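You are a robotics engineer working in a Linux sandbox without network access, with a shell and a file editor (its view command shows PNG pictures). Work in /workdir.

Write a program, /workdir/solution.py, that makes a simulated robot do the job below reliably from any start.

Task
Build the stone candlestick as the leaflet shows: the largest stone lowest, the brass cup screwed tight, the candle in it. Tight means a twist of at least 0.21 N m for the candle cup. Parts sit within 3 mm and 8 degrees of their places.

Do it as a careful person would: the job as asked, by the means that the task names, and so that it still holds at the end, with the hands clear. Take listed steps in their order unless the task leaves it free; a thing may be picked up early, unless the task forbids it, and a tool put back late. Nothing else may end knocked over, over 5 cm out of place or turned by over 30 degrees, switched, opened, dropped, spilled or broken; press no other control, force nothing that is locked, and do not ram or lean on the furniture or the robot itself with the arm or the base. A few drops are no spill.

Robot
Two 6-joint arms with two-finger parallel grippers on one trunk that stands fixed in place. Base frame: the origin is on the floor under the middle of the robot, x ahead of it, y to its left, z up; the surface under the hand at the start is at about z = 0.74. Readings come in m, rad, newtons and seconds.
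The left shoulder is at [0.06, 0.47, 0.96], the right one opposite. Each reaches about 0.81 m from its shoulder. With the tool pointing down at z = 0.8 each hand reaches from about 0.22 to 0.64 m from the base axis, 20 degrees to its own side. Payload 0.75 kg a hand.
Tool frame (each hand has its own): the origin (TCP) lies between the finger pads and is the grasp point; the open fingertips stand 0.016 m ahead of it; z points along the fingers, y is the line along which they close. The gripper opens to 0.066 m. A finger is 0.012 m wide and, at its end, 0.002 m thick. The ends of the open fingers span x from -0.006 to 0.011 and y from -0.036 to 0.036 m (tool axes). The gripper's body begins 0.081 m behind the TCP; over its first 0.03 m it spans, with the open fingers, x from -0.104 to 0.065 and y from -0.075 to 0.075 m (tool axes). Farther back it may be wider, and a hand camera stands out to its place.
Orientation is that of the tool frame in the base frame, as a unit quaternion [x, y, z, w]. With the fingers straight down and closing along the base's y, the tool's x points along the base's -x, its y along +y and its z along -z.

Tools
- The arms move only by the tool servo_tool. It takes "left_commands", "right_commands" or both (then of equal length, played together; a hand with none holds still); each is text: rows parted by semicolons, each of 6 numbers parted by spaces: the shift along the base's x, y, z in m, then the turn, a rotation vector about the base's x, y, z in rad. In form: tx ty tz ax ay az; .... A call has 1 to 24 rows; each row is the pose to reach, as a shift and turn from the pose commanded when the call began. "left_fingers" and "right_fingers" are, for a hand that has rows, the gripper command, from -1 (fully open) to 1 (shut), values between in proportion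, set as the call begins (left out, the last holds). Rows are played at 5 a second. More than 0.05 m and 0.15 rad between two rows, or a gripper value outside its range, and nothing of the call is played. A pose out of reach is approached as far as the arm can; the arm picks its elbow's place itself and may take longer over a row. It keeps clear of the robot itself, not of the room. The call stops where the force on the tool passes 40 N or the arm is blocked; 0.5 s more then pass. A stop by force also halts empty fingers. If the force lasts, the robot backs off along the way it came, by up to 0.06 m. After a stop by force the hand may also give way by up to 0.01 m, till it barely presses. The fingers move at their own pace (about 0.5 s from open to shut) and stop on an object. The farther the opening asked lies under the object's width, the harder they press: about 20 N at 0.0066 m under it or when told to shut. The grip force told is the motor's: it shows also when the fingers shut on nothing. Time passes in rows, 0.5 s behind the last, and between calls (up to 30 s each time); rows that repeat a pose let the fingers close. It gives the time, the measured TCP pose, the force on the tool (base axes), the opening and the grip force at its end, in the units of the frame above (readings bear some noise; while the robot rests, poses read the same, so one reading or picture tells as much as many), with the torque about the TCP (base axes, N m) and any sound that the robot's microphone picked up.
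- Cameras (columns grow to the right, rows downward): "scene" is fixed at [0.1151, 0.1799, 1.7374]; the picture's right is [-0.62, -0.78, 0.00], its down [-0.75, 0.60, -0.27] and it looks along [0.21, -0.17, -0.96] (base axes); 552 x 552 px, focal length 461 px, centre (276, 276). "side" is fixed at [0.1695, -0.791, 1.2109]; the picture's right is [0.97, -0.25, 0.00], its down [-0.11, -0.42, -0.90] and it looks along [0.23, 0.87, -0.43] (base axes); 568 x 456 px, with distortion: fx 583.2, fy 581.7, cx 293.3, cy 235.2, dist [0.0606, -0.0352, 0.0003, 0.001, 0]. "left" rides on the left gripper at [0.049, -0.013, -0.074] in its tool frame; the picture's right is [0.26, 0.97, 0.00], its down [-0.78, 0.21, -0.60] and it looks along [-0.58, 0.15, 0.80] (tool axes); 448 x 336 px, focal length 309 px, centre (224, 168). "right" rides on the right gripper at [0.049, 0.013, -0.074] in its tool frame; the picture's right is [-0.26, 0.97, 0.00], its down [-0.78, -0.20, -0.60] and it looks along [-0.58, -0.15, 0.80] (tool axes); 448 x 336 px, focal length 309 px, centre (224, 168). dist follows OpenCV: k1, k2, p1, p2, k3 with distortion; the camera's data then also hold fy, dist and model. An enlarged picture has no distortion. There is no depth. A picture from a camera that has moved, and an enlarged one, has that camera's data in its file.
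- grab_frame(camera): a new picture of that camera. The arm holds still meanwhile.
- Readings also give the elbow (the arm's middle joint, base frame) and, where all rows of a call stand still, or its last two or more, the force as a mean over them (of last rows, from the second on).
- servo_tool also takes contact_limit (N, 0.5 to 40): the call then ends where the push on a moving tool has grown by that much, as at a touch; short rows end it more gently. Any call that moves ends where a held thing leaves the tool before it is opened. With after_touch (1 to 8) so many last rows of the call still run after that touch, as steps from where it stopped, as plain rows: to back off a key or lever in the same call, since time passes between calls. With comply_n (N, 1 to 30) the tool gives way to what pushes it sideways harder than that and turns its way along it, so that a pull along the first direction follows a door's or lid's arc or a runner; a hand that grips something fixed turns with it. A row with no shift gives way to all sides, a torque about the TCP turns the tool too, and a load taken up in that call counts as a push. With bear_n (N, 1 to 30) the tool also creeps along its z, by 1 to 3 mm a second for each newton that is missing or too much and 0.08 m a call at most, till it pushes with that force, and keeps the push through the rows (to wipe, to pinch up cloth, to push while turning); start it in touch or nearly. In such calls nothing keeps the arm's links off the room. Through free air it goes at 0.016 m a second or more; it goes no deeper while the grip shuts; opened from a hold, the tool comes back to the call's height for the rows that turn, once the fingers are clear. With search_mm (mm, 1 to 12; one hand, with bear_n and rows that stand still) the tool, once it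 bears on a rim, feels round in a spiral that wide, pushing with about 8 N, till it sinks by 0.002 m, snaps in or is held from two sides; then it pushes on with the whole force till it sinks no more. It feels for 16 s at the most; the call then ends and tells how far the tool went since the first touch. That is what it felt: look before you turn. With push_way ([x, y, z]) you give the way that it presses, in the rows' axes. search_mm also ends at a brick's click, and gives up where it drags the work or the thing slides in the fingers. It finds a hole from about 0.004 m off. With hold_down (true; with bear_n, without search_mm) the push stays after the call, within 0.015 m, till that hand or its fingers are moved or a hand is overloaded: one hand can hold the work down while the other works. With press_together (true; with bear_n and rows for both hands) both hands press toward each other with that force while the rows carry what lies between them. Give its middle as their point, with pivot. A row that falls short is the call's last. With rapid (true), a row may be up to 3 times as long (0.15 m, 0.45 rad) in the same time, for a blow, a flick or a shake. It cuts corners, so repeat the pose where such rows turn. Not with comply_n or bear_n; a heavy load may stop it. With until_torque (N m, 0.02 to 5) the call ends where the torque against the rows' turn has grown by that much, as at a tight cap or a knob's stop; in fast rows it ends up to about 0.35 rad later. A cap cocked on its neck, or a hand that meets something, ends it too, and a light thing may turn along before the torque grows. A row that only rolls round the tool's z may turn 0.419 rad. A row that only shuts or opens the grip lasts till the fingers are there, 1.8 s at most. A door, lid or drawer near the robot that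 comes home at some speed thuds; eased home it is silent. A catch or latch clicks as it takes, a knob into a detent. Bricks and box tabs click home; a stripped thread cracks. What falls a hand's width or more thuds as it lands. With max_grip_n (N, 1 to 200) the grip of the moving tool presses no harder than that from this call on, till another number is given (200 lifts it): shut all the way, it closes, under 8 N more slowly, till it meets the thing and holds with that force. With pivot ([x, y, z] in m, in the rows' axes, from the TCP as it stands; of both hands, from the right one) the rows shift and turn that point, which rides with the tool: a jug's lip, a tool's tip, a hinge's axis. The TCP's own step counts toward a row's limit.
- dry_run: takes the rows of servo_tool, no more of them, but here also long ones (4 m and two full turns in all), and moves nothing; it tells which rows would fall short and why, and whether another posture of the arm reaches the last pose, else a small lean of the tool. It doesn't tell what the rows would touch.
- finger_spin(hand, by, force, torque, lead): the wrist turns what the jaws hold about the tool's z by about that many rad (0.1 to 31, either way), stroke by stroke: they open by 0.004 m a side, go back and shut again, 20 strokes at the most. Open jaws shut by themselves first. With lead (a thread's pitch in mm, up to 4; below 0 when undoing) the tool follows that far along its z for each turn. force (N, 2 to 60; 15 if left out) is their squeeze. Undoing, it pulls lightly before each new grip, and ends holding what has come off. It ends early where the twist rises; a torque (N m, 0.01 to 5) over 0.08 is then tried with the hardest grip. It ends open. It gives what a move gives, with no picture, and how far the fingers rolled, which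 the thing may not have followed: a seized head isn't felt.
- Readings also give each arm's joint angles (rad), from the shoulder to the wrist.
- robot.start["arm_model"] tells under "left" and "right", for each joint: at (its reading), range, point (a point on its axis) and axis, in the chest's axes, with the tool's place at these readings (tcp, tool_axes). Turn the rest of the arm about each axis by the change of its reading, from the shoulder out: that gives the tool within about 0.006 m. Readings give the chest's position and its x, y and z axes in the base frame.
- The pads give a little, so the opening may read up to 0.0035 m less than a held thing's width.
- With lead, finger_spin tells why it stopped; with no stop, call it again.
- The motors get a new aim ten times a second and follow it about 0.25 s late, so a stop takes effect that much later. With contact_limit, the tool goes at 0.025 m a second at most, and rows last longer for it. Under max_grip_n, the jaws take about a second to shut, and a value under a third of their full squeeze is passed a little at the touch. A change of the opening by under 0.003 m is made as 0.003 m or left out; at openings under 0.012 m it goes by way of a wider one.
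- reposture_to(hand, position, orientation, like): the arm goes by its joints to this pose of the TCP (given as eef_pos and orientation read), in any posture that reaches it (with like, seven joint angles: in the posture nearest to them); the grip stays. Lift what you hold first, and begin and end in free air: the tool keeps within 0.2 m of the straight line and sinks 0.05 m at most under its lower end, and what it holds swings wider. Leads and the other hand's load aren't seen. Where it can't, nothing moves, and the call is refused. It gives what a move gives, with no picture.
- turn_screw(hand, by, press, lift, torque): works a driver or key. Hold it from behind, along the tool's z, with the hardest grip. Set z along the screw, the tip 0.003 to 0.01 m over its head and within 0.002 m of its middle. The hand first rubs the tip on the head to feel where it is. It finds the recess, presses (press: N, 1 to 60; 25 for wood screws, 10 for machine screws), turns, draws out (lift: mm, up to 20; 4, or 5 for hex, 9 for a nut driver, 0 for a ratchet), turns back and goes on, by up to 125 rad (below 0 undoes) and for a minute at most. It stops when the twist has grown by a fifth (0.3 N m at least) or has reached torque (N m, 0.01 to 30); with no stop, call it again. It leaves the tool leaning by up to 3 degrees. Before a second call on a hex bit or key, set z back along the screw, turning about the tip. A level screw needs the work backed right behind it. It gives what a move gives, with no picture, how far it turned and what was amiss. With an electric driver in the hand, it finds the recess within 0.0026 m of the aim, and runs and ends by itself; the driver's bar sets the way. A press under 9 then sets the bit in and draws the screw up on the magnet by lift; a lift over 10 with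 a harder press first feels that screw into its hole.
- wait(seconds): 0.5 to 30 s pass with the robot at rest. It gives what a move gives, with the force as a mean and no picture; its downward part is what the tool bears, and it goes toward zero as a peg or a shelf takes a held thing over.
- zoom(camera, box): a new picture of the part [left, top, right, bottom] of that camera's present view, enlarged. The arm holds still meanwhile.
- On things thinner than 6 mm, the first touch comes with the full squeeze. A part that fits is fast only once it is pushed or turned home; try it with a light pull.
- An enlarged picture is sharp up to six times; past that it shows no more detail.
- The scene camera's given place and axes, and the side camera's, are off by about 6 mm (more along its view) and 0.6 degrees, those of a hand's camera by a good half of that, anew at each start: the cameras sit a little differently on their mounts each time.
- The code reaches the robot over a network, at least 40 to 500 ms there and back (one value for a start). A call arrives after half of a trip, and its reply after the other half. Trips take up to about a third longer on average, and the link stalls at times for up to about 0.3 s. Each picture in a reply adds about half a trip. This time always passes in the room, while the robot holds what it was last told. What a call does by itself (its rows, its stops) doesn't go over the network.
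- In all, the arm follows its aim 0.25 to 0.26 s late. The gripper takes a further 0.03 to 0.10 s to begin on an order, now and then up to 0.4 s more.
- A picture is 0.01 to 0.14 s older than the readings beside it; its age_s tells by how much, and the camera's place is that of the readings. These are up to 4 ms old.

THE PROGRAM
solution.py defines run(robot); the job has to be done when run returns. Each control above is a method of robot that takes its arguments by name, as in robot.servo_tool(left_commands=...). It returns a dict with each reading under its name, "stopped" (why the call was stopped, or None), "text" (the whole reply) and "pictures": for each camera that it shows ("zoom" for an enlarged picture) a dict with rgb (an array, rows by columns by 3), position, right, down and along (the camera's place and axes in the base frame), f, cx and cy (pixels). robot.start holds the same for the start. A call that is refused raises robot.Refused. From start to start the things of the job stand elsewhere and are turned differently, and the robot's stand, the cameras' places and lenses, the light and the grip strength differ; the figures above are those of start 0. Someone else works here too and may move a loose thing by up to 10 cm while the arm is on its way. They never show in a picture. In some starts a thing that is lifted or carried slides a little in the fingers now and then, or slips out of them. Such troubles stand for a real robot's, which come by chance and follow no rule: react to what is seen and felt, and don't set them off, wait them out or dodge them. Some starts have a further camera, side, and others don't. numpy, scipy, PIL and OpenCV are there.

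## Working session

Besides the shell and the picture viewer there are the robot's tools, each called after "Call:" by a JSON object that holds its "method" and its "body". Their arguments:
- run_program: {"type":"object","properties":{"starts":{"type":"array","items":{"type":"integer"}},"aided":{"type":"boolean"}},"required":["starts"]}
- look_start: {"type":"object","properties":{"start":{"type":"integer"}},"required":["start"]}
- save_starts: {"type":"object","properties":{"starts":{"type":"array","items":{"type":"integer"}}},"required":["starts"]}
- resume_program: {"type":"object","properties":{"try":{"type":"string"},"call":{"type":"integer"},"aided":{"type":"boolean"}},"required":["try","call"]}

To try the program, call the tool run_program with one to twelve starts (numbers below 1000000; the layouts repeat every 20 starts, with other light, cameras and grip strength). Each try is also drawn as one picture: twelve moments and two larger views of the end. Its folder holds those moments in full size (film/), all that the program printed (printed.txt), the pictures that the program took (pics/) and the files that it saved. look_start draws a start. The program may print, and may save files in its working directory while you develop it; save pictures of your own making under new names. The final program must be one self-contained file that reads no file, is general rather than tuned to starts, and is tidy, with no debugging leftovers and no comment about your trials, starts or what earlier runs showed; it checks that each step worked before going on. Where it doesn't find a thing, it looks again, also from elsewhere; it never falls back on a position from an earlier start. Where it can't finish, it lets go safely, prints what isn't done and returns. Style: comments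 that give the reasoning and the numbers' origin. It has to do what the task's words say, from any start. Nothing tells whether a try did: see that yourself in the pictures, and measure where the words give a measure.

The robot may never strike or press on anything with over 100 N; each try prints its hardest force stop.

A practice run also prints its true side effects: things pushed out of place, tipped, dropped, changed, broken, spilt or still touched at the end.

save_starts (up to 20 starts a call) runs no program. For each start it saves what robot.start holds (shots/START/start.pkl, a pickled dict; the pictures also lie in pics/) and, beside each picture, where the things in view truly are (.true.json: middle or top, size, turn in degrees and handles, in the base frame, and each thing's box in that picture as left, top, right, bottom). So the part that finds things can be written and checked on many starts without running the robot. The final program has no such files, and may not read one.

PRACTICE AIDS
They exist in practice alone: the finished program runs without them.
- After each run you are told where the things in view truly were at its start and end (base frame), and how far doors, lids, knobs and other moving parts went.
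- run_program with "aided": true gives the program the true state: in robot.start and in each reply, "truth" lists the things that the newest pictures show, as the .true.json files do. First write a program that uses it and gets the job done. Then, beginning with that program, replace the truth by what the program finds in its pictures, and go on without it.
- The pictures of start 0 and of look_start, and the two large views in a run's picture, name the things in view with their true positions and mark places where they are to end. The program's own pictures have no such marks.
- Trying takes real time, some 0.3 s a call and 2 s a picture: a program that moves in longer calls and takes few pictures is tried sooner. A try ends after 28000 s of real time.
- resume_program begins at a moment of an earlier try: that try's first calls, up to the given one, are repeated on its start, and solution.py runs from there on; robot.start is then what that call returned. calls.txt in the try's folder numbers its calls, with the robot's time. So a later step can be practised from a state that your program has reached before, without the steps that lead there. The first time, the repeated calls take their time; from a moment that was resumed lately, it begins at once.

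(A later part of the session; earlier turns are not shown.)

```bash
cd /workdir && sed -n 760,1130p solution.py
```

```text
# ------------------------------------------------------------------------------------------------- the arms

class Chain:
    """An arm's geometry.  Its six angles are: the heading of the arm's plane, the upper arm's lean from the
    vertical, the elbow's bend, and the wrist's roll, pitch and second roll."""

    def __init__(self, model, chest):
        points = np.array(model["point"])
        self.shoulder = points[1] + chest
        self.upper, self.fore = norm(points[3] - points[1]), norm(points[5] - points[3])
        self.hand = norm(model["tcp"] - points[5])

    def pose(self, angles):
        plane = turn(z=angles[0])
        forearm = plane @ turn(y=angles[1] + angles[2])
        axes = forearm @ turn(z=angles[3]) @ turn(y=angles[4]) @ turn(z=angles[5])
        elbow = self.shoulder + plane @ turn(y=angles[1])[:, 2] * self.upper
        return frame(elbow + forearm[:, 2] * self.fore + axes[:, 2] * self.hand, axes)

    def angles(self, pose):
        """The angles for a pose, elbow up and wrist bent down; out of reach the elbow comes out straight."""
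        wrist = pose[:3, 3] - pose[:3, 2] * self.hand - self.shoulder
        cosine = (wrist @ wrist - self.upper ** 2 - self.fore ** 2) / (2 * self.upper * self.fore)
        bend = np.arccos(np.clip(cosine, -1, 1))
        bearing = np.arctan2(wrist[1], wrist[0])
        leaning = (np.arctan2(np.hypot(*wrist[:2]), wrist[2])
                   - np.arctan2(self.fore * np.sin(bend), self.upper + self.fore * np.cos(bend)))
        rest = (turn(z=bearing) @ turn(y=leaning + bend)).T @ pose[:3, :3]
        return np.array([bearing, leaning, bend, np.arctan2(rest[1, 2], rest[0, 2]),
                         np.arccos(np.clip(rest[2, 2], -1, 1)), np.arctan2(rest[2, 1], -rest[2, 0])])


class Errors:
    """What lies between an arm's readings and the truth: an offset in each joint, the camera's seat on the hand
    and the arm's seat on the trunk.  The usual sizes follow the task sheet (2 to 6 degrees in all, mostly in the
    wrist; 3 mm and 0.35 degrees for a hand camera)."""
    usual = np.r_[np.radians([1.5, 0.7, 1.0, 3.0, 1.5, 2.0]), [0.003] * 3, [0.006] * 3, 0.02, 0.02, 0.005,
                  [0.003] * 2]

    def __init__(self, chain, mount, values=np.zeros(17)):
        self.chain, self.told_mount, self.values = chain, mount, values
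        self.mount = nudged(mount, values[6:12])
        seat = frame(chain.shoulder)
        self.seat = nudged(seat, np.r_[values[12:], 0]) @ inverse(seat)

    def true(self, reading):
        angles = self.chain.angles(reading)
        return self.seat @ self.chain.pose(angles + self.values[:6]) @ inverse(self.chain.pose(angles)) @ reading

    def camera(self, reading):
        return self.true(reading) @ self.mount

    def reading(self, pose):
        """The reading at which the tool truly has this pose."""
        local = inverse(self.seat) @ pose
        angles = self.chain.angles(local)
        return self.chain.pose(angles - self.values[:6]) @ inverse(self.chain.pose(angles)) @ local

    def fitted(self, fingers, sightings, gauge):
        """The errors that explain how the camera sees its own fingers and a gauge whose pose is known, and how
        badly each sighting of the gauge still fits.  fingers is a Fit in the tool's frame; a sighting is the
        tool's reading, the camera pose that was assumed, and the gauge's Fit in that picture."""
        def weights(fit):       # no fit is trusted beyond 0.2 mm and 0.06 degrees
            return np.linalg.cholesky(np.linalg.inv(fit.spread + np.diag([0.0002] * 3 + [0.001] * 3) ** 2)).T

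        terms = [(None, inverse(self.mount) @ fingers.pose, np.eye(4), weights(fingers))]
        terms += [(reading, inverse(camera) @ fit.pose, gauge, weights(fit)) for reading, camera, fit in sightings]

        def misses(scaled):
            errors = Errors(self.chain, self.told_mount, scaled * self.usual)
            return [weight @ step_between((errors.mount if reading is None else errors.camera(reading)) @ seen, true)
                    for reading, seen, true, weight in terms]

        found = least_squares(lambda x: np.concatenate(misses(x) + [x]), self.values / self.usual).x
        return Errors(self.chain, self.told_mount, found * self.usual), norm(np.array(misses(found)))[1:]


WIDE_OPEN = 0.066
# The hand as boxes in the tool's frame (low corner, high corner), with y counted outward from the middle: the
# palm, the camera, the motor behind, and the wrist.  From the task sheet, and from measuring the hand.
HAND = np.array([[(-0.036, 0, -0.17), (0.020, 0.075, -0.081)], [(0.020, 0, -0.125), (0.072, 0.036, -0.070)],
                 [(-0.105, 0, -0.18), (-0.055, 0.040, -0.105)], [(-0.055, 0, -0.24), (0.035, 0.045, -0.125)]])
# A finger in slices from its tip back, with y counted outward from its pad.
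FINGER = np.array([[(-0.0015, 0, 0.011), (0.009, 0.004, 0.0156)], [(-0.006, 0, 0.004), (0.011, 0.007, 0.011)],
                   [(-0.009, 0.001, -0.006), (0.013, 0.012, 0.004)], [(-0.014, 0.002, -0.018), (0.016, 0.017, -0.006)],
                   [(-0.018, 0.003, -0.03), (0.018, 0.022, -0.018)], [(-0.022, 0.004, -0.081), (0.022, 0.042, -0.03)]])


class Arm:
    """One arm.  Poses are true ones in the scene's frame, unless they are called readings."""

    def __init__(self, robot, side, scene):
        self.robot, self.side, self.scene, self.outward = robot, side, scene, 1 if side == "left" else -1
        self.chain = Chain(robot.start["arm_model"][side], np.array(robot.start["chest position"]))
        self.note(robot.start)
        self.errors = Errors(self.chain, inverse(self.reading) @ camera_pose(robot.start["pictures"][side]))
        self.held = self.grip = None        # the part in the fingers, and its pose in the tool's frame
        self.other, self.barred = None, []  # the other arm, and places that the robot did not let this one get to

    def note(self, reply):
        axes = Rotation.from_quat(reply[self.side + "_orientation"]).as_matrix()
        self.reading, self.gap = frame(reply[self.side + "_eef_pos"], axes), reply[self.side + "_finger_gap"]
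        self.joints = reply[self.side + "_joint angles"]

    @property
    def pose(self):
        return self.errors.true(self.reading)

    @property
    def shoulder(self):
        return carry(self.errors.seat, self.chain.shoulder)

    def bearing(self, point):
        return np.arctan2(*(point - self.shoulder)[1::-1])

    def hide_in(self, view, whole=True):
        """Masks this hand, or only its fingers, in a view."""
        palm = [box(low * [1, 0, 1] - high * [0, 1, 0], high) for low, high in HAND] if whole else []
        for block in [*Fingers(self.gap).wedges(2.1 if whole else 1.7), *palm]:
            view.hide(carry(self.pose, block), round(view.focal / (300 if whole else 80)) + 1)

    # ---- what the arm can do

    def strain(self, pose):
        """0 for an easy posture, rising to 1 where a joint is at its limit or the elbow all but straight."""
        _, leaning, bend, roll, pitch, spin = self.chain.angles(self.errors.reading(pose))
        return max(0, 1 - min((bend - 0.3) / 0.4, (2.8 - bend) / 0.3, (1.4 - leaning) / 0.1, (2.4 - abs(roll)) / 0.6,
                              (pitch - 0.25) / 0.3, (2.17 - pitch) / 0.15, (2.98 - abs(spin)) / 0.4))

    def in_reach(self, pose):
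        """The pose, drawn level toward the shoulder as far as it takes to leave the elbow a little bent."""
        wrist = self.errors.reading(pose) @ [0, 0, -self.chain.hand, 1]
        out = wrist[:3] - self.chain.shoulder
        most = np.sqrt(max((0.975 * (self.chain.upper + self.chain.fore)) ** 2 - out[2] ** 2, 0.01))
        return shifted(pose, np.r_[unit(out[:2]) * min(most - norm(out[:2]), 0), 0])

    def room(self, pose, gap, obstacles, load=None):
        """The least distance from the fingers, the rest of the hand, the forearm and a load (points in the
        tool's frame) to the obstacles and the ground."""
        boxes = np.vstack([HAND + [[-0.003] * 3, [0.003] * 3], FINGER + [0, gap / 2, 0]])
        local = carry(inverse(pose), obstacles)
        local = local[norm(local - [0, 0, -0.09]) < 0.2]
        folded = np.c_[local[:, 0], np.abs(local[:, 1]), local[:, 2]]
        gaps = [norm(np.maximum(np.maximum(boxes[:, :1] - folded, folded - boxes[:, 1:]), 0)).min(initial=1)]
        corners = boxes[:, box((0, 0, 0), (1, 1, 1)).astype(int), np.arange(3)].reshape(-1, 3)
        corners = np.vstack([corners, corners * [1, -1, 1]])
        if load is not None:
            gaps.append(norm(np.maximum(np.maximum(load.min(0) - local, local - load.max(0)), 0)).min(initial=1))
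            corners = np.vstack([corners, load])
        corners = carry(pose, corners)
        gaps.append((corners[:, 2] - self.scene.floor(corners)).min())
        wrist, tall = carry(pose, [0, 0, -self.chain.hand]), obstacles[obstacles[:, 2] > 0.84]
        for back in (0.05, 0.1, 0.15):          # the forearm, 0.04 m in radius, rises from the wrist to the elbow
            gaps.append(norm(tall - wrist - back * unit(self.shoulder - wrist)).min(initial=1) - 0.04)
        return min(gaps)

    # ---- moving

    def order(self, control, **arguments):
        """Calls a control of the robot.  An idle arm gives a little, too, when the other one moves."""
        try:
            reply = control(**arguments)
        except self.robot.Refused as refusal:
            raise Trouble(f"the robot refused a move: {refusal}") from refusal
        self.note(reply)
        self.other.note(reply)
        if self.held and "left the tool" in (reply["stopped"] or ""):
            raise self.lost()
        if "force" in (reply["stopped"] or ""):
            raise Trouble(f"the {self.side} hand met something on its way")
        return reply

    def servo(self, steps, gap=None, **options):
        options[self.side + "_commands"] = ";".join(" ".join(f"{value:.5f}" for value in row) for row in steps)
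        if gap is not None:
            options[self.side + "_fingers"] = float(np.clip(1 - 2 * gap / WIDE_OPEN, -1, 1))
        return self.order(self.robot.servo_tool, **options)

    def relax(self):
        """Commands the present pose outright, and returns it.  Rows only add to the command, so it is not known
        otherwise."""
        aim = self.reading
        self.order(self.robot.reposture_to, hand=self.side, position=aim[:3, 3].tolist(),
                   orientation=Rotation.from_matrix(aim[:3, :3]).as_quat().tolist(), like=list(self.joints))
        return aim

    def lost(self):
        part, self.held = self.held, None
        return Trouble(f"the {part.name} slipped out of the fingers")

    def fingers(self, gap, **options):
        return self.servo(np.zeros((4, 6)), gap, **options)

    def follow(self, readings, gap=None):
        """Plays a list of readings as rows.  They count from where the arm is, so its lag is carried along."""
        for first in range(0, len(readings), 22):
            origin = readings[first - 1] if first else self.reading
            self.servo([step_between(origin, reading) for reading in readings[first:first + 22]], gap)

    def straight(self, start, end, stride):
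        step = step_between(start, end)
        count = int(max(norm(step[:3]) / stride, norm(step[3:]) / (4 * stride))) + 1
        return [self.errors.reading(nudged(start, step * share)) for share in eased(count)]

    def swing(self, start, end, stride):
        """Between two poses by the joints, so that the wrist never winds past its stop."""
        a, b = (self.chain.angles(self.errors.reading(pose)) for pose in (start, end))
        poses = [self.chain.pose(a + share * (b - a)) for share in np.linspace(0, 1, 13)]
        steps = np.array([step_between(*pair) for pair in zip(poses, poses[1:])])
        count = int(12 * max(norm(steps[:, :3]).max() / stride, norm(steps[:, 3:]).max() / (4 * stride))) + 1
        return [self.chain.pose(a + share * (b - a)) for share in eased(count)]

    def steer(self, target, within=0.002, tries=4, stride=0.015):
        """Goes straight to a pose.  The soft joints leave the tool short of it, so the rest is asked for again."""
        for _ in range(tries):
            self.follow(self.straight(self.pose, target, stride))
            miss = step_between(self.pose, target)
            if norm(miss[:3]) < within and norm(miss[3:]) < 8 * within:
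                return True
        return False

    def travel(self, target, within=0.004, gap=None):
        """Up, across at the lowest height that clears everything by 25 mm, and down; the fingers go to a gap."""
        start, obstacles = self.pose, self.scene.obstacles(self.held)
        load = None if self.held is None else carry(self.grip, self.held.skin)
        stride = 0.03 if self.held is None else 0.02
        for height in np.arange(0.82, 1.13, 0.03):
            ends = [self.in_reach(shifted(pose, UP * max(height - pose[2, 3], 0))) for pose in (start, target)]
            way = [self.errors.true(reading) for reading in self.swing(*ends, 0.03)]
            if all(self.room(pose, max(gap or 0, self.gap), obstacles, load) > 0.025 for pose in ends[:1] + way):
                break
        if ends[0][2, 3] > start[2, 3] + 0.002:
            self.steer(ends[0], 0.008, stride=stride)
        self.follow(self.swing(self.pose, ends[1], stride), gap)
        if not self.steer(target, within, stride=stride) and norm(self.pose[:3, 3] - target[:3, 3]) > 0.02:
            self.barred.append(target[:3, 3])
            raise Trouble(f"the {self.side} hand did not get where it was sent")

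    def stand(self, target):
        """Goes to a place to wait or watch from, unless the hand is about there."""
        if norm(self.pose[:3, 3] - target[:3, 3]) > 0.03:
            self.travel(target, 0.02, None if self.held else WIDE_OPEN)

    def park(self):
        """Out to the side, where the arm hides nothing from the scene camera; with a load, low over the table."""
        place = (0.38, 0.54 * self.outward, 0.93) if self.held else (0.25, 0.62 * self.outward, 1.03)
        self.stand(frame(place, turn(z=0.7 * self.outward * (self.held is None)) @ DOWN))

    def rates(self):
        """The tool's step for a turn of each joint, as columns."""
        angles = self.chain.angles(self.reading)
        here = self.chain.pose(angles)
        return np.array([step_between(here, self.chain.pose(angles + 1e-5 * each)) / 1e-5 for each in np.eye(6)]).T

    def land(self, target, point, within, tries):
        """Comes down on a pose so that a point in the tool's frame is sideways within so much of its place.
        The joints stick, so small corrections get lost; but their lag repeats to 0.5 mm when a move does.  So
        the same loop, up and slowly down, is made again with the last miss taken off.  Later misses are mostly
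        chance, and only a part of them is taken off."""
        angles = self.chain.angles(self.errors.reading(target))
        # Each joint has to turn well beyond its stickiness, which is 0.04 rad in the shoulder and under 0.01 in
        # the others.  Together the turns lift the hand by about 50 mm, and do not lead it aside.
        loop = np.array([0.012, -0.07, -0.045, -0.03, 0.115, 0])
        down = np.array([step_between(self.chain.pose(angles), self.chain.pose(angles + loop * share))
                         for share in (1, 0.85, 0.7, 0.55, 0.42, 0.3, 0.2, 0.14, 0.09, 0.05, 0.02, 0)])
        for count in range(tries):
            miss = step_between(self.pose, target)
            if count > 1 and norm(miss[:3]) < 0.003:
                miss = miss / min(count, 3)
            # The way up begins straight, since the fingers may be round a part.
            clear = np.r_[UP * (max(miss[2], 0) + 0.008), 0, 0, 0]
            self.servo([*paced(0 * clear, clear), *paced(clear, miss + down[0]), *(miss + down[1:])])
            off = carry(self.pose, point) - carry(target, point)
            if norm(off[:2]) < within and -0.002 < off[2] < 0.003:
                return True
        return False

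    def settle(self, height):
        """Straight down to a height; the last millimetres in steps that are too short to overshoot much."""
        self.sink(self.pose[2, 3] - height - 0.001, 0.005)
        for _ in range(4):
            rest = self.pose[2, 3] - height
            if rest > 0.001:
                self.servo([np.r_[-UP * min(rest, 0.004) * share, 0, 0, 0] for share in (0.5, 1)])

    def sink(self, depth, stride):
        """Straight down, without corrections, which would only strain against the rod."""
        self.follow(self.straight(self.pose, shifted(self.pose, -UP * depth), stride))

    def rise(self, height, stride):
        """Straight up after a way down.  The shoulder is first sent ahead by its stickiness; else the wrist would
        start alone and drag the fingers 6 mm aside."""
        self.servo(np.outer((0.5, 1), -0.028 * self.rates()[:, 1]))
        self.sink(-height, stride)

    def wiggle(self, depth, radius=0.002, count=24, period=6):
        """Down by depth while the wrist leads the tool round small circles.  That frees a part that cants."""
        wrist = self.rates()[:, 3:5]
        shares = np.arange(1, count + 1) / count
        radii = radius * np.clip(np.minimum(shares / 0.3, (1 - shares) / 0.12), 0, 1)
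        circles = ring(period)[np.arange(count) % period, :2] * radii[:, None]
        self.servo(circles @ np.linalg.pinv(wrist[:2], 0.1).T @ wrist.T - np.outer(shares, np.r_[UP * depth, 0, 0, 0]))

    # ---- seeing

    def look(self, points=None):
        """A picture from the hand's camera, enlarged round these points if any, with the fingers masked."""
        picture = self.robot.start["pictures"][self.side]
        size, area = np.array(np.shape(picture["rgb"])[1::-1]), None
        if points is not None:
            pixels = View(picture, self.errors.camera(self.reading)).pixels(points)
            half = size / 2 * np.clip(((np.ptp(pixels, axis=0) + 24) / size).max(), 0.25, 1)
            middle = np.clip((pixels.min(0) + pixels.max(0)) / 2, half, size - half)
            area = [*map(float, middle - half), *map(float, middle + half)] if half[0] < 0.45 * size[0] else None
        if area:
            picture = self.robot.zoom(camera=self.side, box=area)["pictures"]["zoom"]
        else:
            picture = self.robot.grab_frame(camera=self.side)["pictures"][self.side]
        # The camera's told place strays from the tool's reading by up to 2 mm, so the reading alone is gone by.
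        view = View(picture, self.errors.camera(self.reading))
        view.reading, view.tool = self.reading, self.pose
        self.hide_in(view, whole=False)
        return view


def paced(first, last):
    """Rows that lead from one row to another, by no more than 18 mm and 0.07 rad each."""
    count = int(max(norm((last - first)[:3]) / 0.018, norm((last - first)[3:]) / 0.07)) + 1
    return np.linspace(first, last, count + 1)[1:]


def eased(count):
    """Shares of a move for its rows: count at full speed, with a slower one at each end."""
    speeds = np.r_[0.45, np.ones(count - 1), 0.55] if count > 1 else np.ones(1)
    return np.cumsum(speeds) / speeds.sum()


# ------------------------------------------------------------------------------------------------- gauging an arm

def aimed(arm, point, distance, axes):
    """The tool's pose with these axes that has a point in the middle of the camera's picture."""
    return frame(point - axes @ carry(arm.errors.mount, UP * distance), axes)


def viewpoints(arm, aim, count, distances, swing, lowest, trait):
    """Tool poses from which the camera sees a point, as unlike in some trait as the arm's reach allows.  They are
    drawn by chance, so a second try looks from elsewhere."""
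    obstacles, random, poses = arm.scene.obstacles(), arm.scene.random, []
    for _ in range(80 * count):
        axes = turn(*random.uniform(-0.45, 0.45, 2)) @ turn(z=arm.bearing(aim) + random.uniform(-swing, swing)) @ DOWN
        pose = aimed(arm, aim, random.uniform(*distances), axes)
        if pose[2, 3] > lowest and arm.strain(pose) < 0.8:
            poses.append(pose)
    traits, chosen = np.array([np.ravel(trait(pose)) for pose in poses]), []
    apart = 9 + norm(traits - traits.mean(0)) if poses else np.zeros(0)
    while len(chosen) < count and apart.max(initial=0) > 0:
        index = apart.argmax()
        if arm.room(poses[index], WIDE_OPEN, obstacles) > 0.03:
            chosen.append(poses[index])
            apart = np.minimum(apart, norm(traits - traits[index]))
        apart[index] = 0
    if len(chosen) < count and distances[1] < 0.45:     # where it is cramped, from further off
        chosen = max(chosen, viewpoints(arm, aim, count, np.multiply(distances, 1.2), swing, lowest, trait), key=len)
    return sorted(chosen, key=lambda pose: arm.chain.angles(pose)[5])


def sight_plinth(plinth, view):
    """The plinth as one picture shows it, when the camera's own pose may be degrees off.  The block is fitted
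    first.  That leaves the tilt unsure by a degree or two, so the rod is tried at several."""
    found = plinth.search(Look([view]), norm(GRID - plinth.pose[:2, 3]) < 0.08, loose=True)
    if found is None:
```

```bash
cd /workdir && sed -n 1130,1500p solution.py
```

```text
    if found is None:
        return None
    doubt, middle = [0.02] * 3 + [0.1] * 3, frame(UP * 0.02)
    block = Fit(Plinth(ROD_TOP), squared(found.pose, plinth.pose), [view], doubt, 0.004).pose
    return max((Fit(plinth.shape, block @ middle @ frame(axes=turn(*tilt)) @ inverse(middle), [view], doubt, 0.002)
                for tilt in np.vstack([np.zeros(3), 0.02 * ring(6)])), key=lambda fit: fit.match)


def gauge(arm):
    """Finds the arm's errors from pictures of the plinth, which has to stand still through all of them."""
    scene, plinth = arm.scene, arm.scene.plinth
    before, sightings, views = plinth.pose, [], []
    # The hand stays 6 cm over the rod's tip, in case the plinth is moved meanwhile.
    for pose in viewpoints(arm, plinth.pose[:3, 3] + UP * 0.05, 6, (0.24, 0.34), 1.5, TABLE + ROD_TOP + 0.06,
                           lambda pose: arm.chain.angles(pose) * [2, 2, 1, 1.5, 1.5, 0.7]):
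        arm.travel(pose, 0.02, WIDE_OPEN)
        view = arm.look()
        views.append(View(dict(rgb=view.rgb, f=view.focal, cx=view.centre[0], cy=view.centre[1]), arm.errors.mount))
        fit = sight_plinth(plinth, view)
        if fit and fit.match > 0.6:
            sightings.append((view.reading, view.pose, fit))
    arm.park()
    scene.find_plinth(scene.tiles())
    if norm(plinth.pose[:3, 3] - before[:3, 3]) > 0.003:
        raise Trouble("the plinth was moved while the arm was gauged")
    fingers = Fit(Fingers(arm.gap), np.eye(4), views, [0.004] * 3 + [0.008] * 3, 0.008)
    while len(sightings) >= 4 and fingers.match > 0.6:
        errors, misses = arm.errors.fitted(fingers, sightings, before)
        if misses.max() < 5:        # in standard deviations; a good sighting has 1 to 3
            arm.errors = errors
            return misses
        sightings.pop(misses.argmax())
    raise Trouble(f"the {arm.side} camera's pictures of the plinth do not agree")


# ------------------------------------------------------------------------------------------------- taking hold
PAD = np.array([0.003, 0.0, 0.004])     # where a part is met, in the tool's frame: 12 mm behind the fingertips
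PLAY = 0.0004                           # what is left of an arm's errors once it is gauged


def waist(part, closing):
    """The two points where fingers that close along this line in a part's frame meet it, and its width there."""
    ends = np.outer([1, -1], unit(closing * [1, 1, 0]))
    touches = part.shape.touch(ends) if isinstance(part.shape, Stone) else ends * part.half[1] + UP * part.hold
    return touches, part.shape.reach(ends).sum()


def opening(part, grip):
    return min(waist(part, grip[1, :3])[1] + 0.013, WIDE_OPEN)


def bite(part, grip):
    """How far the shorter reaching fingertip comes past the point where it meets a part."""
    return Fingers.tip[0, 2] - carry(grip, waist(part, grip[1, :3])[0])[:, 2].max()


def holds(part):
    """The ways to hold a part, cheapest first: a cost, the hand's slant, and the part's pose in the tool's frame.
    A pitch above 0 lowers the camera's side of the hand.  A stone may be taken with a roll as well.  A part that
    lies on its side is taken so slanted that it can be held upright with a like slant the other way."""
    rolls, choices = (0, -0.15, 0.15, -0.3, 0.3) if isinstance(part.shape, Stone) else (0,), []
    pitches = (0, 0.15, 0.3, 0.45, 0.6, 0.8, -0.2, -0.4, -0.8)
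    if lean(part.pose) > 1:
        pitches = 0.8, 1.0, 1.3, -0.8, -1.0, -1.3
    for closing in np.arange(16) * np.pi / 8:
        touches, width = waist(part, turn(z=closing)[:, 0])
        middle, skew = touches.mean(0), abs((touches[0] - touches[1]) @ turn(z=closing)[:, 1])
        # Both points of touch have to lie on the pads, and the open fingers need 4 mm a side.
        if skew > 0.01 or width > WIDE_OPEN - 0.008:
            continue
        for pitch, roll in itertools.product(pitches, rolls):
            axes = turn(z=closing - np.pi / 2) @ turn(y=-pitch) @ turn(x=roll) @ DOWN
            # A part may slide, so it is held as deep as it allows.
            tool = frame(middle - axes @ PAD, axes)
            low = carry(tool, np.vstack(Fingers(width).wedges(0)))[:, 2].min() + part.half[2] + part.dip
            cost = 2 * pitch ** 2 + 3 * abs(roll) + 200 * skew + 100 * (width - 2 * part.half[1])
            choices.append((cost, (pitch, roll), inverse(shifted(tool, axes[:, 2] * max(-low, 0) / axes[2, 2]))))
    return sorted(choices, key=lambda choice: choice[0])


def effort(arm, poses, gap, obstacles, least_room=0.001):
    """A cost for passing through some tool poses, from the joints' strain and the want of room; or infinity."""
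    strain = max(arm.strain(pose) for pose in poses)
    room = min(arm.room(pose, gap, obstacles) for pose in poses) if strain < 1 else 0
    return 1.5 * strain ** 2 + least_room / room if room > least_room else np.inf


def above_ground(arm, tool, gap):
    """How far a tool pose has to be raised for the fingertips to clear what the part lies on."""
    return max(0.0014 - arm.room(tool, gap, np.zeros((0, 3))), 0)


def best_fit(part, pose, views):
    """The best Fit among the ways that a part may lie when it seems to have this pose."""
    ways, slides, stone = [np.eye(3)], [0.0], isinstance(part.shape, Stone)
    if stone or part.handled:
        ways += [turn(*tilt) for tilt in 0.25 * ring(4)]
    if stone:
        ways = [stance @ way for way in ways for stance in part.stances(False)[::2] + part.stances(True)[::2]]
    elif part.handled:      # its ends are hard to tell apart, and to place along its axis
        ways += [turn(x=np.pi)] + [pose[:3, :3].T @ stance for stance in part.stances(False) + part.stances(True)]
        slides += [0.3 * part.half[2], -0.3 * part.half[2]]
    return max((Fit(part.shape, pose @ frame(UP * slide, way), views, part.doubt(0.006, 0.004), 0.01, PLAY)
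                for way in ways for slide in slides), key=lambda fit: fit.match)


def examine(arm, part):
    """Two close views from different sides give a part's place, its tilt, and which way round it lies.  They are
    enlarged, which tells a sharp outline from the soft edge of its shadow even where the colours are alike.  If
    the part has been moved but is still in sight, it is looked at again where it now is."""
    for _ in range(2):
        views = []
        for pose in viewpoints(arm, part.pose[:3, 3], 2, (0.17, 0.22), 0.7, part.pose[2, 3] + 0.06,
                               lambda pose: pose[:3, :3] @ arm.errors.mount[:3, 2]):
            arm.travel(pose, 0.02, WIDE_OPEN)
            views.append(arm.look(carry(part.pose, part.skin + 0.008 * unit(part.skin))))
        if not views:
            raise Trouble(f"the {part.name} lies where no hand can look at it")
        fit = best_fit(part, part.pose, views)
        if part.handled and isinstance(part.shape, Turned):     # once more, from the better guess
            fit = best_fit(part, fit.pose, views)
        if fit.match > 0.58 and min(fit.matches) > 0.4:
            part.place(fit.pose)
            return
        fit = part.find(Look([arm.look()]), norm(GRID - part.pose[:2, 3]) < 0.05)
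        if not fit:
            break
        part.place(fit.pose)
    raise Trouble(f"the {part.name} is not where it was")


def grasp(arm, part, grip, across=0.0025):
    """Comes down on a part, looking again on the way, and grips it.  The hand is put right while the fingertips
    are still above the part, and from there it goes straight down."""
    def miss():
        view = arm.look()
        # A wide search may take the inner edge of a rim for its outer one, so narrower ones are made as well.
        fit = max((Fit(part.shape, part.pose, [view], [0.002, 0.002, 0.0007, 0.01, 0.01, 0.05], capture, PLAY / 4)
                   for capture in (0.0015, 0.004, 0.008)), key=lambda each: each.match)
        if fit.match < 0.4:
            raise Trouble(f"the {part.name} is not where it was")
        part.pose = fit.pose
        return carry(part.pose @ inverse(grip), PAD) - carry(arm.pose, PAD)

    tips = carry(part.pose @ inverse(grip), Fingers.tip)[:, 2].min()
    over = carry(part.pose, part.skin)[:, 2].max() + 0.002 - tips
    arm.travel(shifted(part.pose @ inverse(grip), UP * (over + 0.01)), 0.008, opening(part, grip))
    miss()
    # The closing fingers push the part to their middle; across them it stays where it is.
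    allowed, ahead = np.array([across, 0.003, 0.003]), np.zeros(3)
    for attempt in range(4):
        target = part.pose @ inverse(grip)
        arm.land(shifted(target, UP * over + ahead), PAD, max(across / 2, 0.0007), 6)
        landed = carry(arm.pose, PAD) - ahead
        arm.settle(target[2, 3])
        # On the way down the hand strays by up to 2 mm, and much the same each time.
        ahead += (landed - carry(arm.pose, PAD)) * [1, 1, 0] / (attempt + 1)
        if (np.abs(miss() @ arm.pose[:3, :3]) < allowed * (1 + attempt / 3)).all():
            break
    else:
        raise Trouble(f"the fingers do not get round the {part.name}")
    grip = inverse(arm.pose) @ part.pose
    middle = carry(grip, waist(part, grip[1, :3])[0].mean(0))
    arm.held, arm.grip, part.pose, part.handled = part, shifted(grip, [0, -middle[1], 0]), None, True
    arm.fingers(0.0)


def in_hand(arm):
    """Measures how the part sits in the fingers.  Held at two points it may slide, or pivot about their line."""
    part = arm.held
    touches, width = waist(part, arm.grip[1, :3])
    if arm.gap < width - 0.01:
        raise arm.lost()
    view, pivot, best = arm.look(), frame(carry(arm.grip, touches.mean(0))), None
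    for angle, slide in itertools.product((0, -0.15, 0.15, -0.3, 0.3, -0.5, 0.5), (0, 0.005, 0.01, -0.005)):
        guess = view.tool @ pivot @ frame(axes=turn(y=angle)) @ inverse(pivot) @ arm.grip
        fit = Fit(part.shape, shifted(guess, -UP * slide), [view], [0.0015] * 3 + [0.06] * 3, 0.003, PLAY / 4)
        best = fit if best is None or fit.match > best.match + 0.03 else best
        if best.match > 0.85:
            break
    if best.match < 0.4:
        raise Trouble(f"the {part.name} does not sit in the fingers as it should")
    arm.grip = inverse(view.tool) @ best.pose
    return best.pose


def release(arm, top=0.0):
    """Opens the fingers, leaves the part where it is, and rises clear of it and of a top at some height."""
    part = arm.held
    if part:
        part.pose, arm.held = arm.pose @ arm.grip, None
        arm.fingers(opening(part, arm.grip))
        arm.rise(max(top, part.pose[2, 3] + part.half[2]) + 0.035 - arm.pose[2, 3], 0.01)


# ------------------------------------------------------------------------------------------------- the job
WOUND = 2.4         # how far the wrist rolls either way in a stroke; its stops are at 3
# Twists in N m.  The task asks for 0.21, and the wrist's own friction reads as up to 0.05 more.  The pads slip at
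# 0.3 to 0.5, and from 0.4 on the plinth is apt to turn along.
SNUG, ENOUGH, TIGHT, FIRM = 0.12, 0.26, 0.31, 0.4
ATTEMPTS = 10       # for each part; the cup takes two at least, one to set it on and one to screw it down
# A picture that shows nothing of what is sought in it may also end in an error of arithmetic.
MISHAPS = Trouble, ValueError, IndexError, cv2.error


class Job:
    def __init__(self, robot):
        self.robot, self.scene = robot, Scene(robot)
        self.plinth, self.parts = self.scene.plinth, self.scene.parts
        self.cup, self.candle = self.parts[-2:]
        self.left, self.right = self.arms = [Arm(robot, side, self.scene) for side in ("left", "right")]
        self.left.other, self.right.other = self.right, self.left
        self.gauged = {}                # for each arm, where the plinth stood when it was gauged
        self.tight = False

    # ---- the stack

    def seat(self, part):
        """The height of a part's foot when it is in place."""
        return TABLE + PLINTH_TOP + sum(lower.rise for lower in self.parts[:self.parts.index(part)])

    def entry(self, part):
        """The height of its foot when it first meets the rod, or the candle's when it meets the cup."""
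        return self.seat(self.cup) + 2 * self.cup.half[2] if part is self.candle else TABLE + ROD_TOP

    def on_axis(self, part, foot, yaw=0.0):
        """A part's pose, upright on the rod's axis, with its foot at this height."""
        return frame([*self.plinth.pose[:2, 3], foot + part.half[2]], turn(z=yaw))

    def started(self, part):
        """Whether a part is on the rod, or the candle in the cup, though maybe not yet home."""
        return part.pose is not None and norm(part.pose[:2, 3] - self.plinth.pose[:2, 3]) < 0.005

    def seating(self, arm, part, grip):
        """The cost of putting a part on with this grip, and the best heading for it.  Where the hand has no room
        to follow it all the way, it may slide the last bit by itself; that costs the more, the longer it is."""
        tool, obstacles, gap = inverse(grip), self.scene.obstacles(part), opening(part, grip)
        straight = arm.bearing(self.plinth.pose[:3, 3]) - heading(tool @ frame(axes=DOWN))
        for short, extra in ((0.002, 0), (0.008, 2), (0.025, 5)):
            feet = self.entry(part) + 0.02, min(self.seat(part) + short, self.entry(part) - 0.005)
            cost, yaw = least((0.5 * abs(yaw - straight) + effort(
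                arm, [self.on_axis(part, foot, yaw) @ tool for foot in feet], gap, obstacles), yaw)
                for yaw in straight + np.array([0, -0.4, 0.4, -0.9, 0.9, np.pi]))
            if np.isfinite(cost):
                break
        return cost + extra, yaw

    # ---- watching

    def posts(self, arm):
        """Two places from where an idle arm sees the rod, from the front and from its own side; the nearer one
        first.  At 0.38 m and more its hand stays clear of the other one's over the rod."""
        def trouble(pose):      # behind x = 0.08 the hand comes near the trunk
            barred = any(norm(place - pose[:3, 3]) < 0.06 for place in arm.barred)
            return effort(arm, [pose], WIDE_OPEN, obstacles, 0.02) + 15 * max(0.08 - pose[0, 3], 0) + 9 * barred

        aim, obstacles, posts = self.plinth.pose[:3, 3] + UP * 0.1, self.scene.obstacles(), []
        for facing in (0.6, 1.85):
            poses = [(abs(pitch - 0.45) + 2 * abs(off) + 0.42 - distance,
                      aimed(arm, aim, distance, turn(z=-arm.outward * (facing + off)) @ turn(y=-pitch) @ DOWN))
                     for pitch in (0.45, 0.3) for off in (0, -0.2, 0.2, -0.45, 0.45) for distance in (0.42, 0.38)]
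            posts.append(least((cost + trouble(pose), pose) for cost, pose in poses))
        posts = [pose for cost, pose in posts if np.isfinite(cost)]
        if not posts:
            raise Trouble(f"the {arm.side} hand has no place to watch the rod from")
        return sorted(posts, key=lambda pose: norm(pose[:3, 3] - arm.pose[:3, 3]))

    def stand_by(self, arm, busy):
        """Has an arm wait at a post, or further off if the other one has to reach past that to its work."""
        reach, posts = np.linspace(busy, arm.other.shoulder, 9), self.posts(arm) if arm in self.gauged else []
        posts = [post for post in posts if norm(reach[:, :2] - post[:2, 3]).min() > 0.25]
        if posts:
            arm.stand(posts[0])
        else:
            arm.park()

    def watch(self, watcher):
        """A view of the whole candlestick.  The plinth in it sets the view right, and shows if it was nudged."""
        plinth, worker = self.plinth, watcher.other
        top = ROD_TOP + 0.05 + 0.08 * self.cup.built
        view = watcher.look(carry(plinth.pose, np.vstack([plinth.shape.corners, 0.05 * ring(4) + UP * top])))
        if norm(worker.pose[:2, 3] - plinth.pose[:2, 3]) < 0.1:
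            worker.hide_in(view)
        covers = [carry(worker.pose @ worker.grip if part is worker.held else part.pose, part.skin)
                  for part in self.parts if part is worker.held or self.started(part)]
        fit = Fit(plinth.shape, plinth.pose, [view.without(*covers)], [0.003] * 3 + [0.004, 0.004, 0.05], 0.006)
        if fit.match < 0.5:
            raise Trouble("the plinth is not where it was")
        # Up to 3 mm, what a gauged arm sees amiss may be its own error.
        slip = (fit.pose[:3, 3] - plinth.pose[:3, 3]) * [1, 1, 0]
        self.scene.move_plinth(frame(plinth.pose[:3, 3] + slip * (norm(slip) > 0.003), turn(z=heading(fit.pose))))
        view.pose = plinth.pose @ inverse(fit.pose) @ view.pose
        return view

    def close_up(self, watcher):
        """An enlarged view of the other hand's load over the rod's tip or the cup, and set right by that."""
        worker, whole = watcher.other, self.watch(watcher)
        shape, pose = Rod(max(self.plinth.shape.built, ROD_TOP - 0.04), 0.001), self.plinth.pose
        if worker.held is self.candle:
            shape, pose = self.cup.shape, self.on_axis(self.cup, self.seat(self.cup))
        load, mouth = carry(worker.pose @ worker.grip, worker.held.skin), np.r_[pose[:2, 3], self.entry(worker.held)]
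        view = watcher.look(np.vstack([load, mouth - UP * 0.03]))
        view.pose = whole.pose
        worker.hide_in(view)
        fit = Fit(shape, pose, [view.without(load)], [0.001, 0.001] + [0.0001] * 4, 0.0015)
        across = unit(np.cross(UP, mouth - view.eye))
        if fit.match > 0.4:
            view.pose = shifted(view.pose, across * ((pose - fit.pose)[:3, 3] @ across))
        return view

    def sight(self, arm):
        """By how much a held part's foot is not where its own hand's camera and the arm's reading have it.  The
        other hand's camera measures that from two sides, with the rod in the same pictures."""
        part, views, foot = arm.held, [], -UP * arm.held.half[2]
        for post in self.posts(arm.other):
            arm.other.stand(post)
            views.append(self.close_up(arm.other))
            views[-1].pose = inverse(arm.pose) @ views[-1].pose
        in_hand(arm)
        fit = Fit(part.shape, arm.grip, views, [0.0015] * 3 + [0.008] * 3, 0.004, PLAY / 2)
        error = carry(arm.pose @ fit.pose, foot) - carry(arm.pose @ arm.grip, foot)
        if fit.match < 0.65 and isinstance(part.shape, Stone):      # held as it is thought to be, one has about 0.9
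            raise Trouble(f"the {part.name} does not sit in the fingers as it seems to")
        return error * (fit.match > 0.5)

    def on_rod(self, part, watcher):
        """Whether a part is seen on the rod's axis.  If it is as low and as level as the task wants, with a third
        of the allowance to spare, it counts as built."""
        view, best = self.watch(watcher), None
        wood, seat = wood_tone(view), self.seat(part)
        yaws = [heading(part.pose)] if self.started(part) else []
        yaws += list(np.arange(8) * np.pi / 4) if isinstance(part.shape, Stone) else [0.0]
        tilt = 0.02 if isinstance(part.shape, Stone) else 0.006
        for foot, yaw in itertools.product(np.arange(seat, self.entry(part), 0.004), yaws):
            fit = part.rate(Fit(part.shape, self.on_axis(part, foot, yaw), [view],
                                [0.0004, 0.0004, 0.002, tilt, tilt, 0.2], 0.003, PLAY / 2), view, wood)
            if best is None or fit.match + fit.merit > best.match + best.merit:
                best = fit
            if best.merit > 0.7:
                break
        proud = best.pose[2, 3] - part.half[2] - seat
        if best.match + best.merit < 0.82:
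            return False
        part.pose = best.pose
        part.built = proud < 0.002 and lean(best.pose) < 0.095 and (self.tight or part is not self.cup)
        if part.built:
            self.plinth.shape.built = min(seat + part.rise - TABLE, ROD_TOP)
        return True

    # ---- fetching

    def best_hold(self, part, onward=True):
        """The cost, arm and grip for taking a part; with onward, one that also puts it on is much preferred."""
        obstacles, seatings, best = self.scene.obstacles(part), {}, None
        for (cost, slant, grip), arm in itertools.product(holds(part), self.arms):
            if best and cost > best[0]:
                break
            tool, gap = part.pose @ inverse(grip), opening(part, grip)
            if arm.strain(tool) >= 1 or lean(tool @ frame(axes=DOWN)) > 1:
                continue
            # Beside a board's edge the fingertips may have to stay higher, but they must reach the part's waist.
            lift = UP * above_ground(arm, tool, gap)
            if abs(lift @ tool[:3, 0]) > 0.005:
                continue
            tool = shifted(tool, lift)
            grip = inverse(tool) @ part.pose
            cost += np.interp(bite(part, grip), (0, 0.002, 0.007), (4, 1, 0))
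            cost += effort(arm, [shifted(tool, UP * height) for height in (0, 0.02, 0.04)], gap, obstacles)
            if np.isfinite(cost) and bite(part, grip) > -0.001:
                if onward and (arm, slant) not in seatings:
                    seatings[arm, slant] = min(self.seating(arm, part, grip)[0], 10)
```

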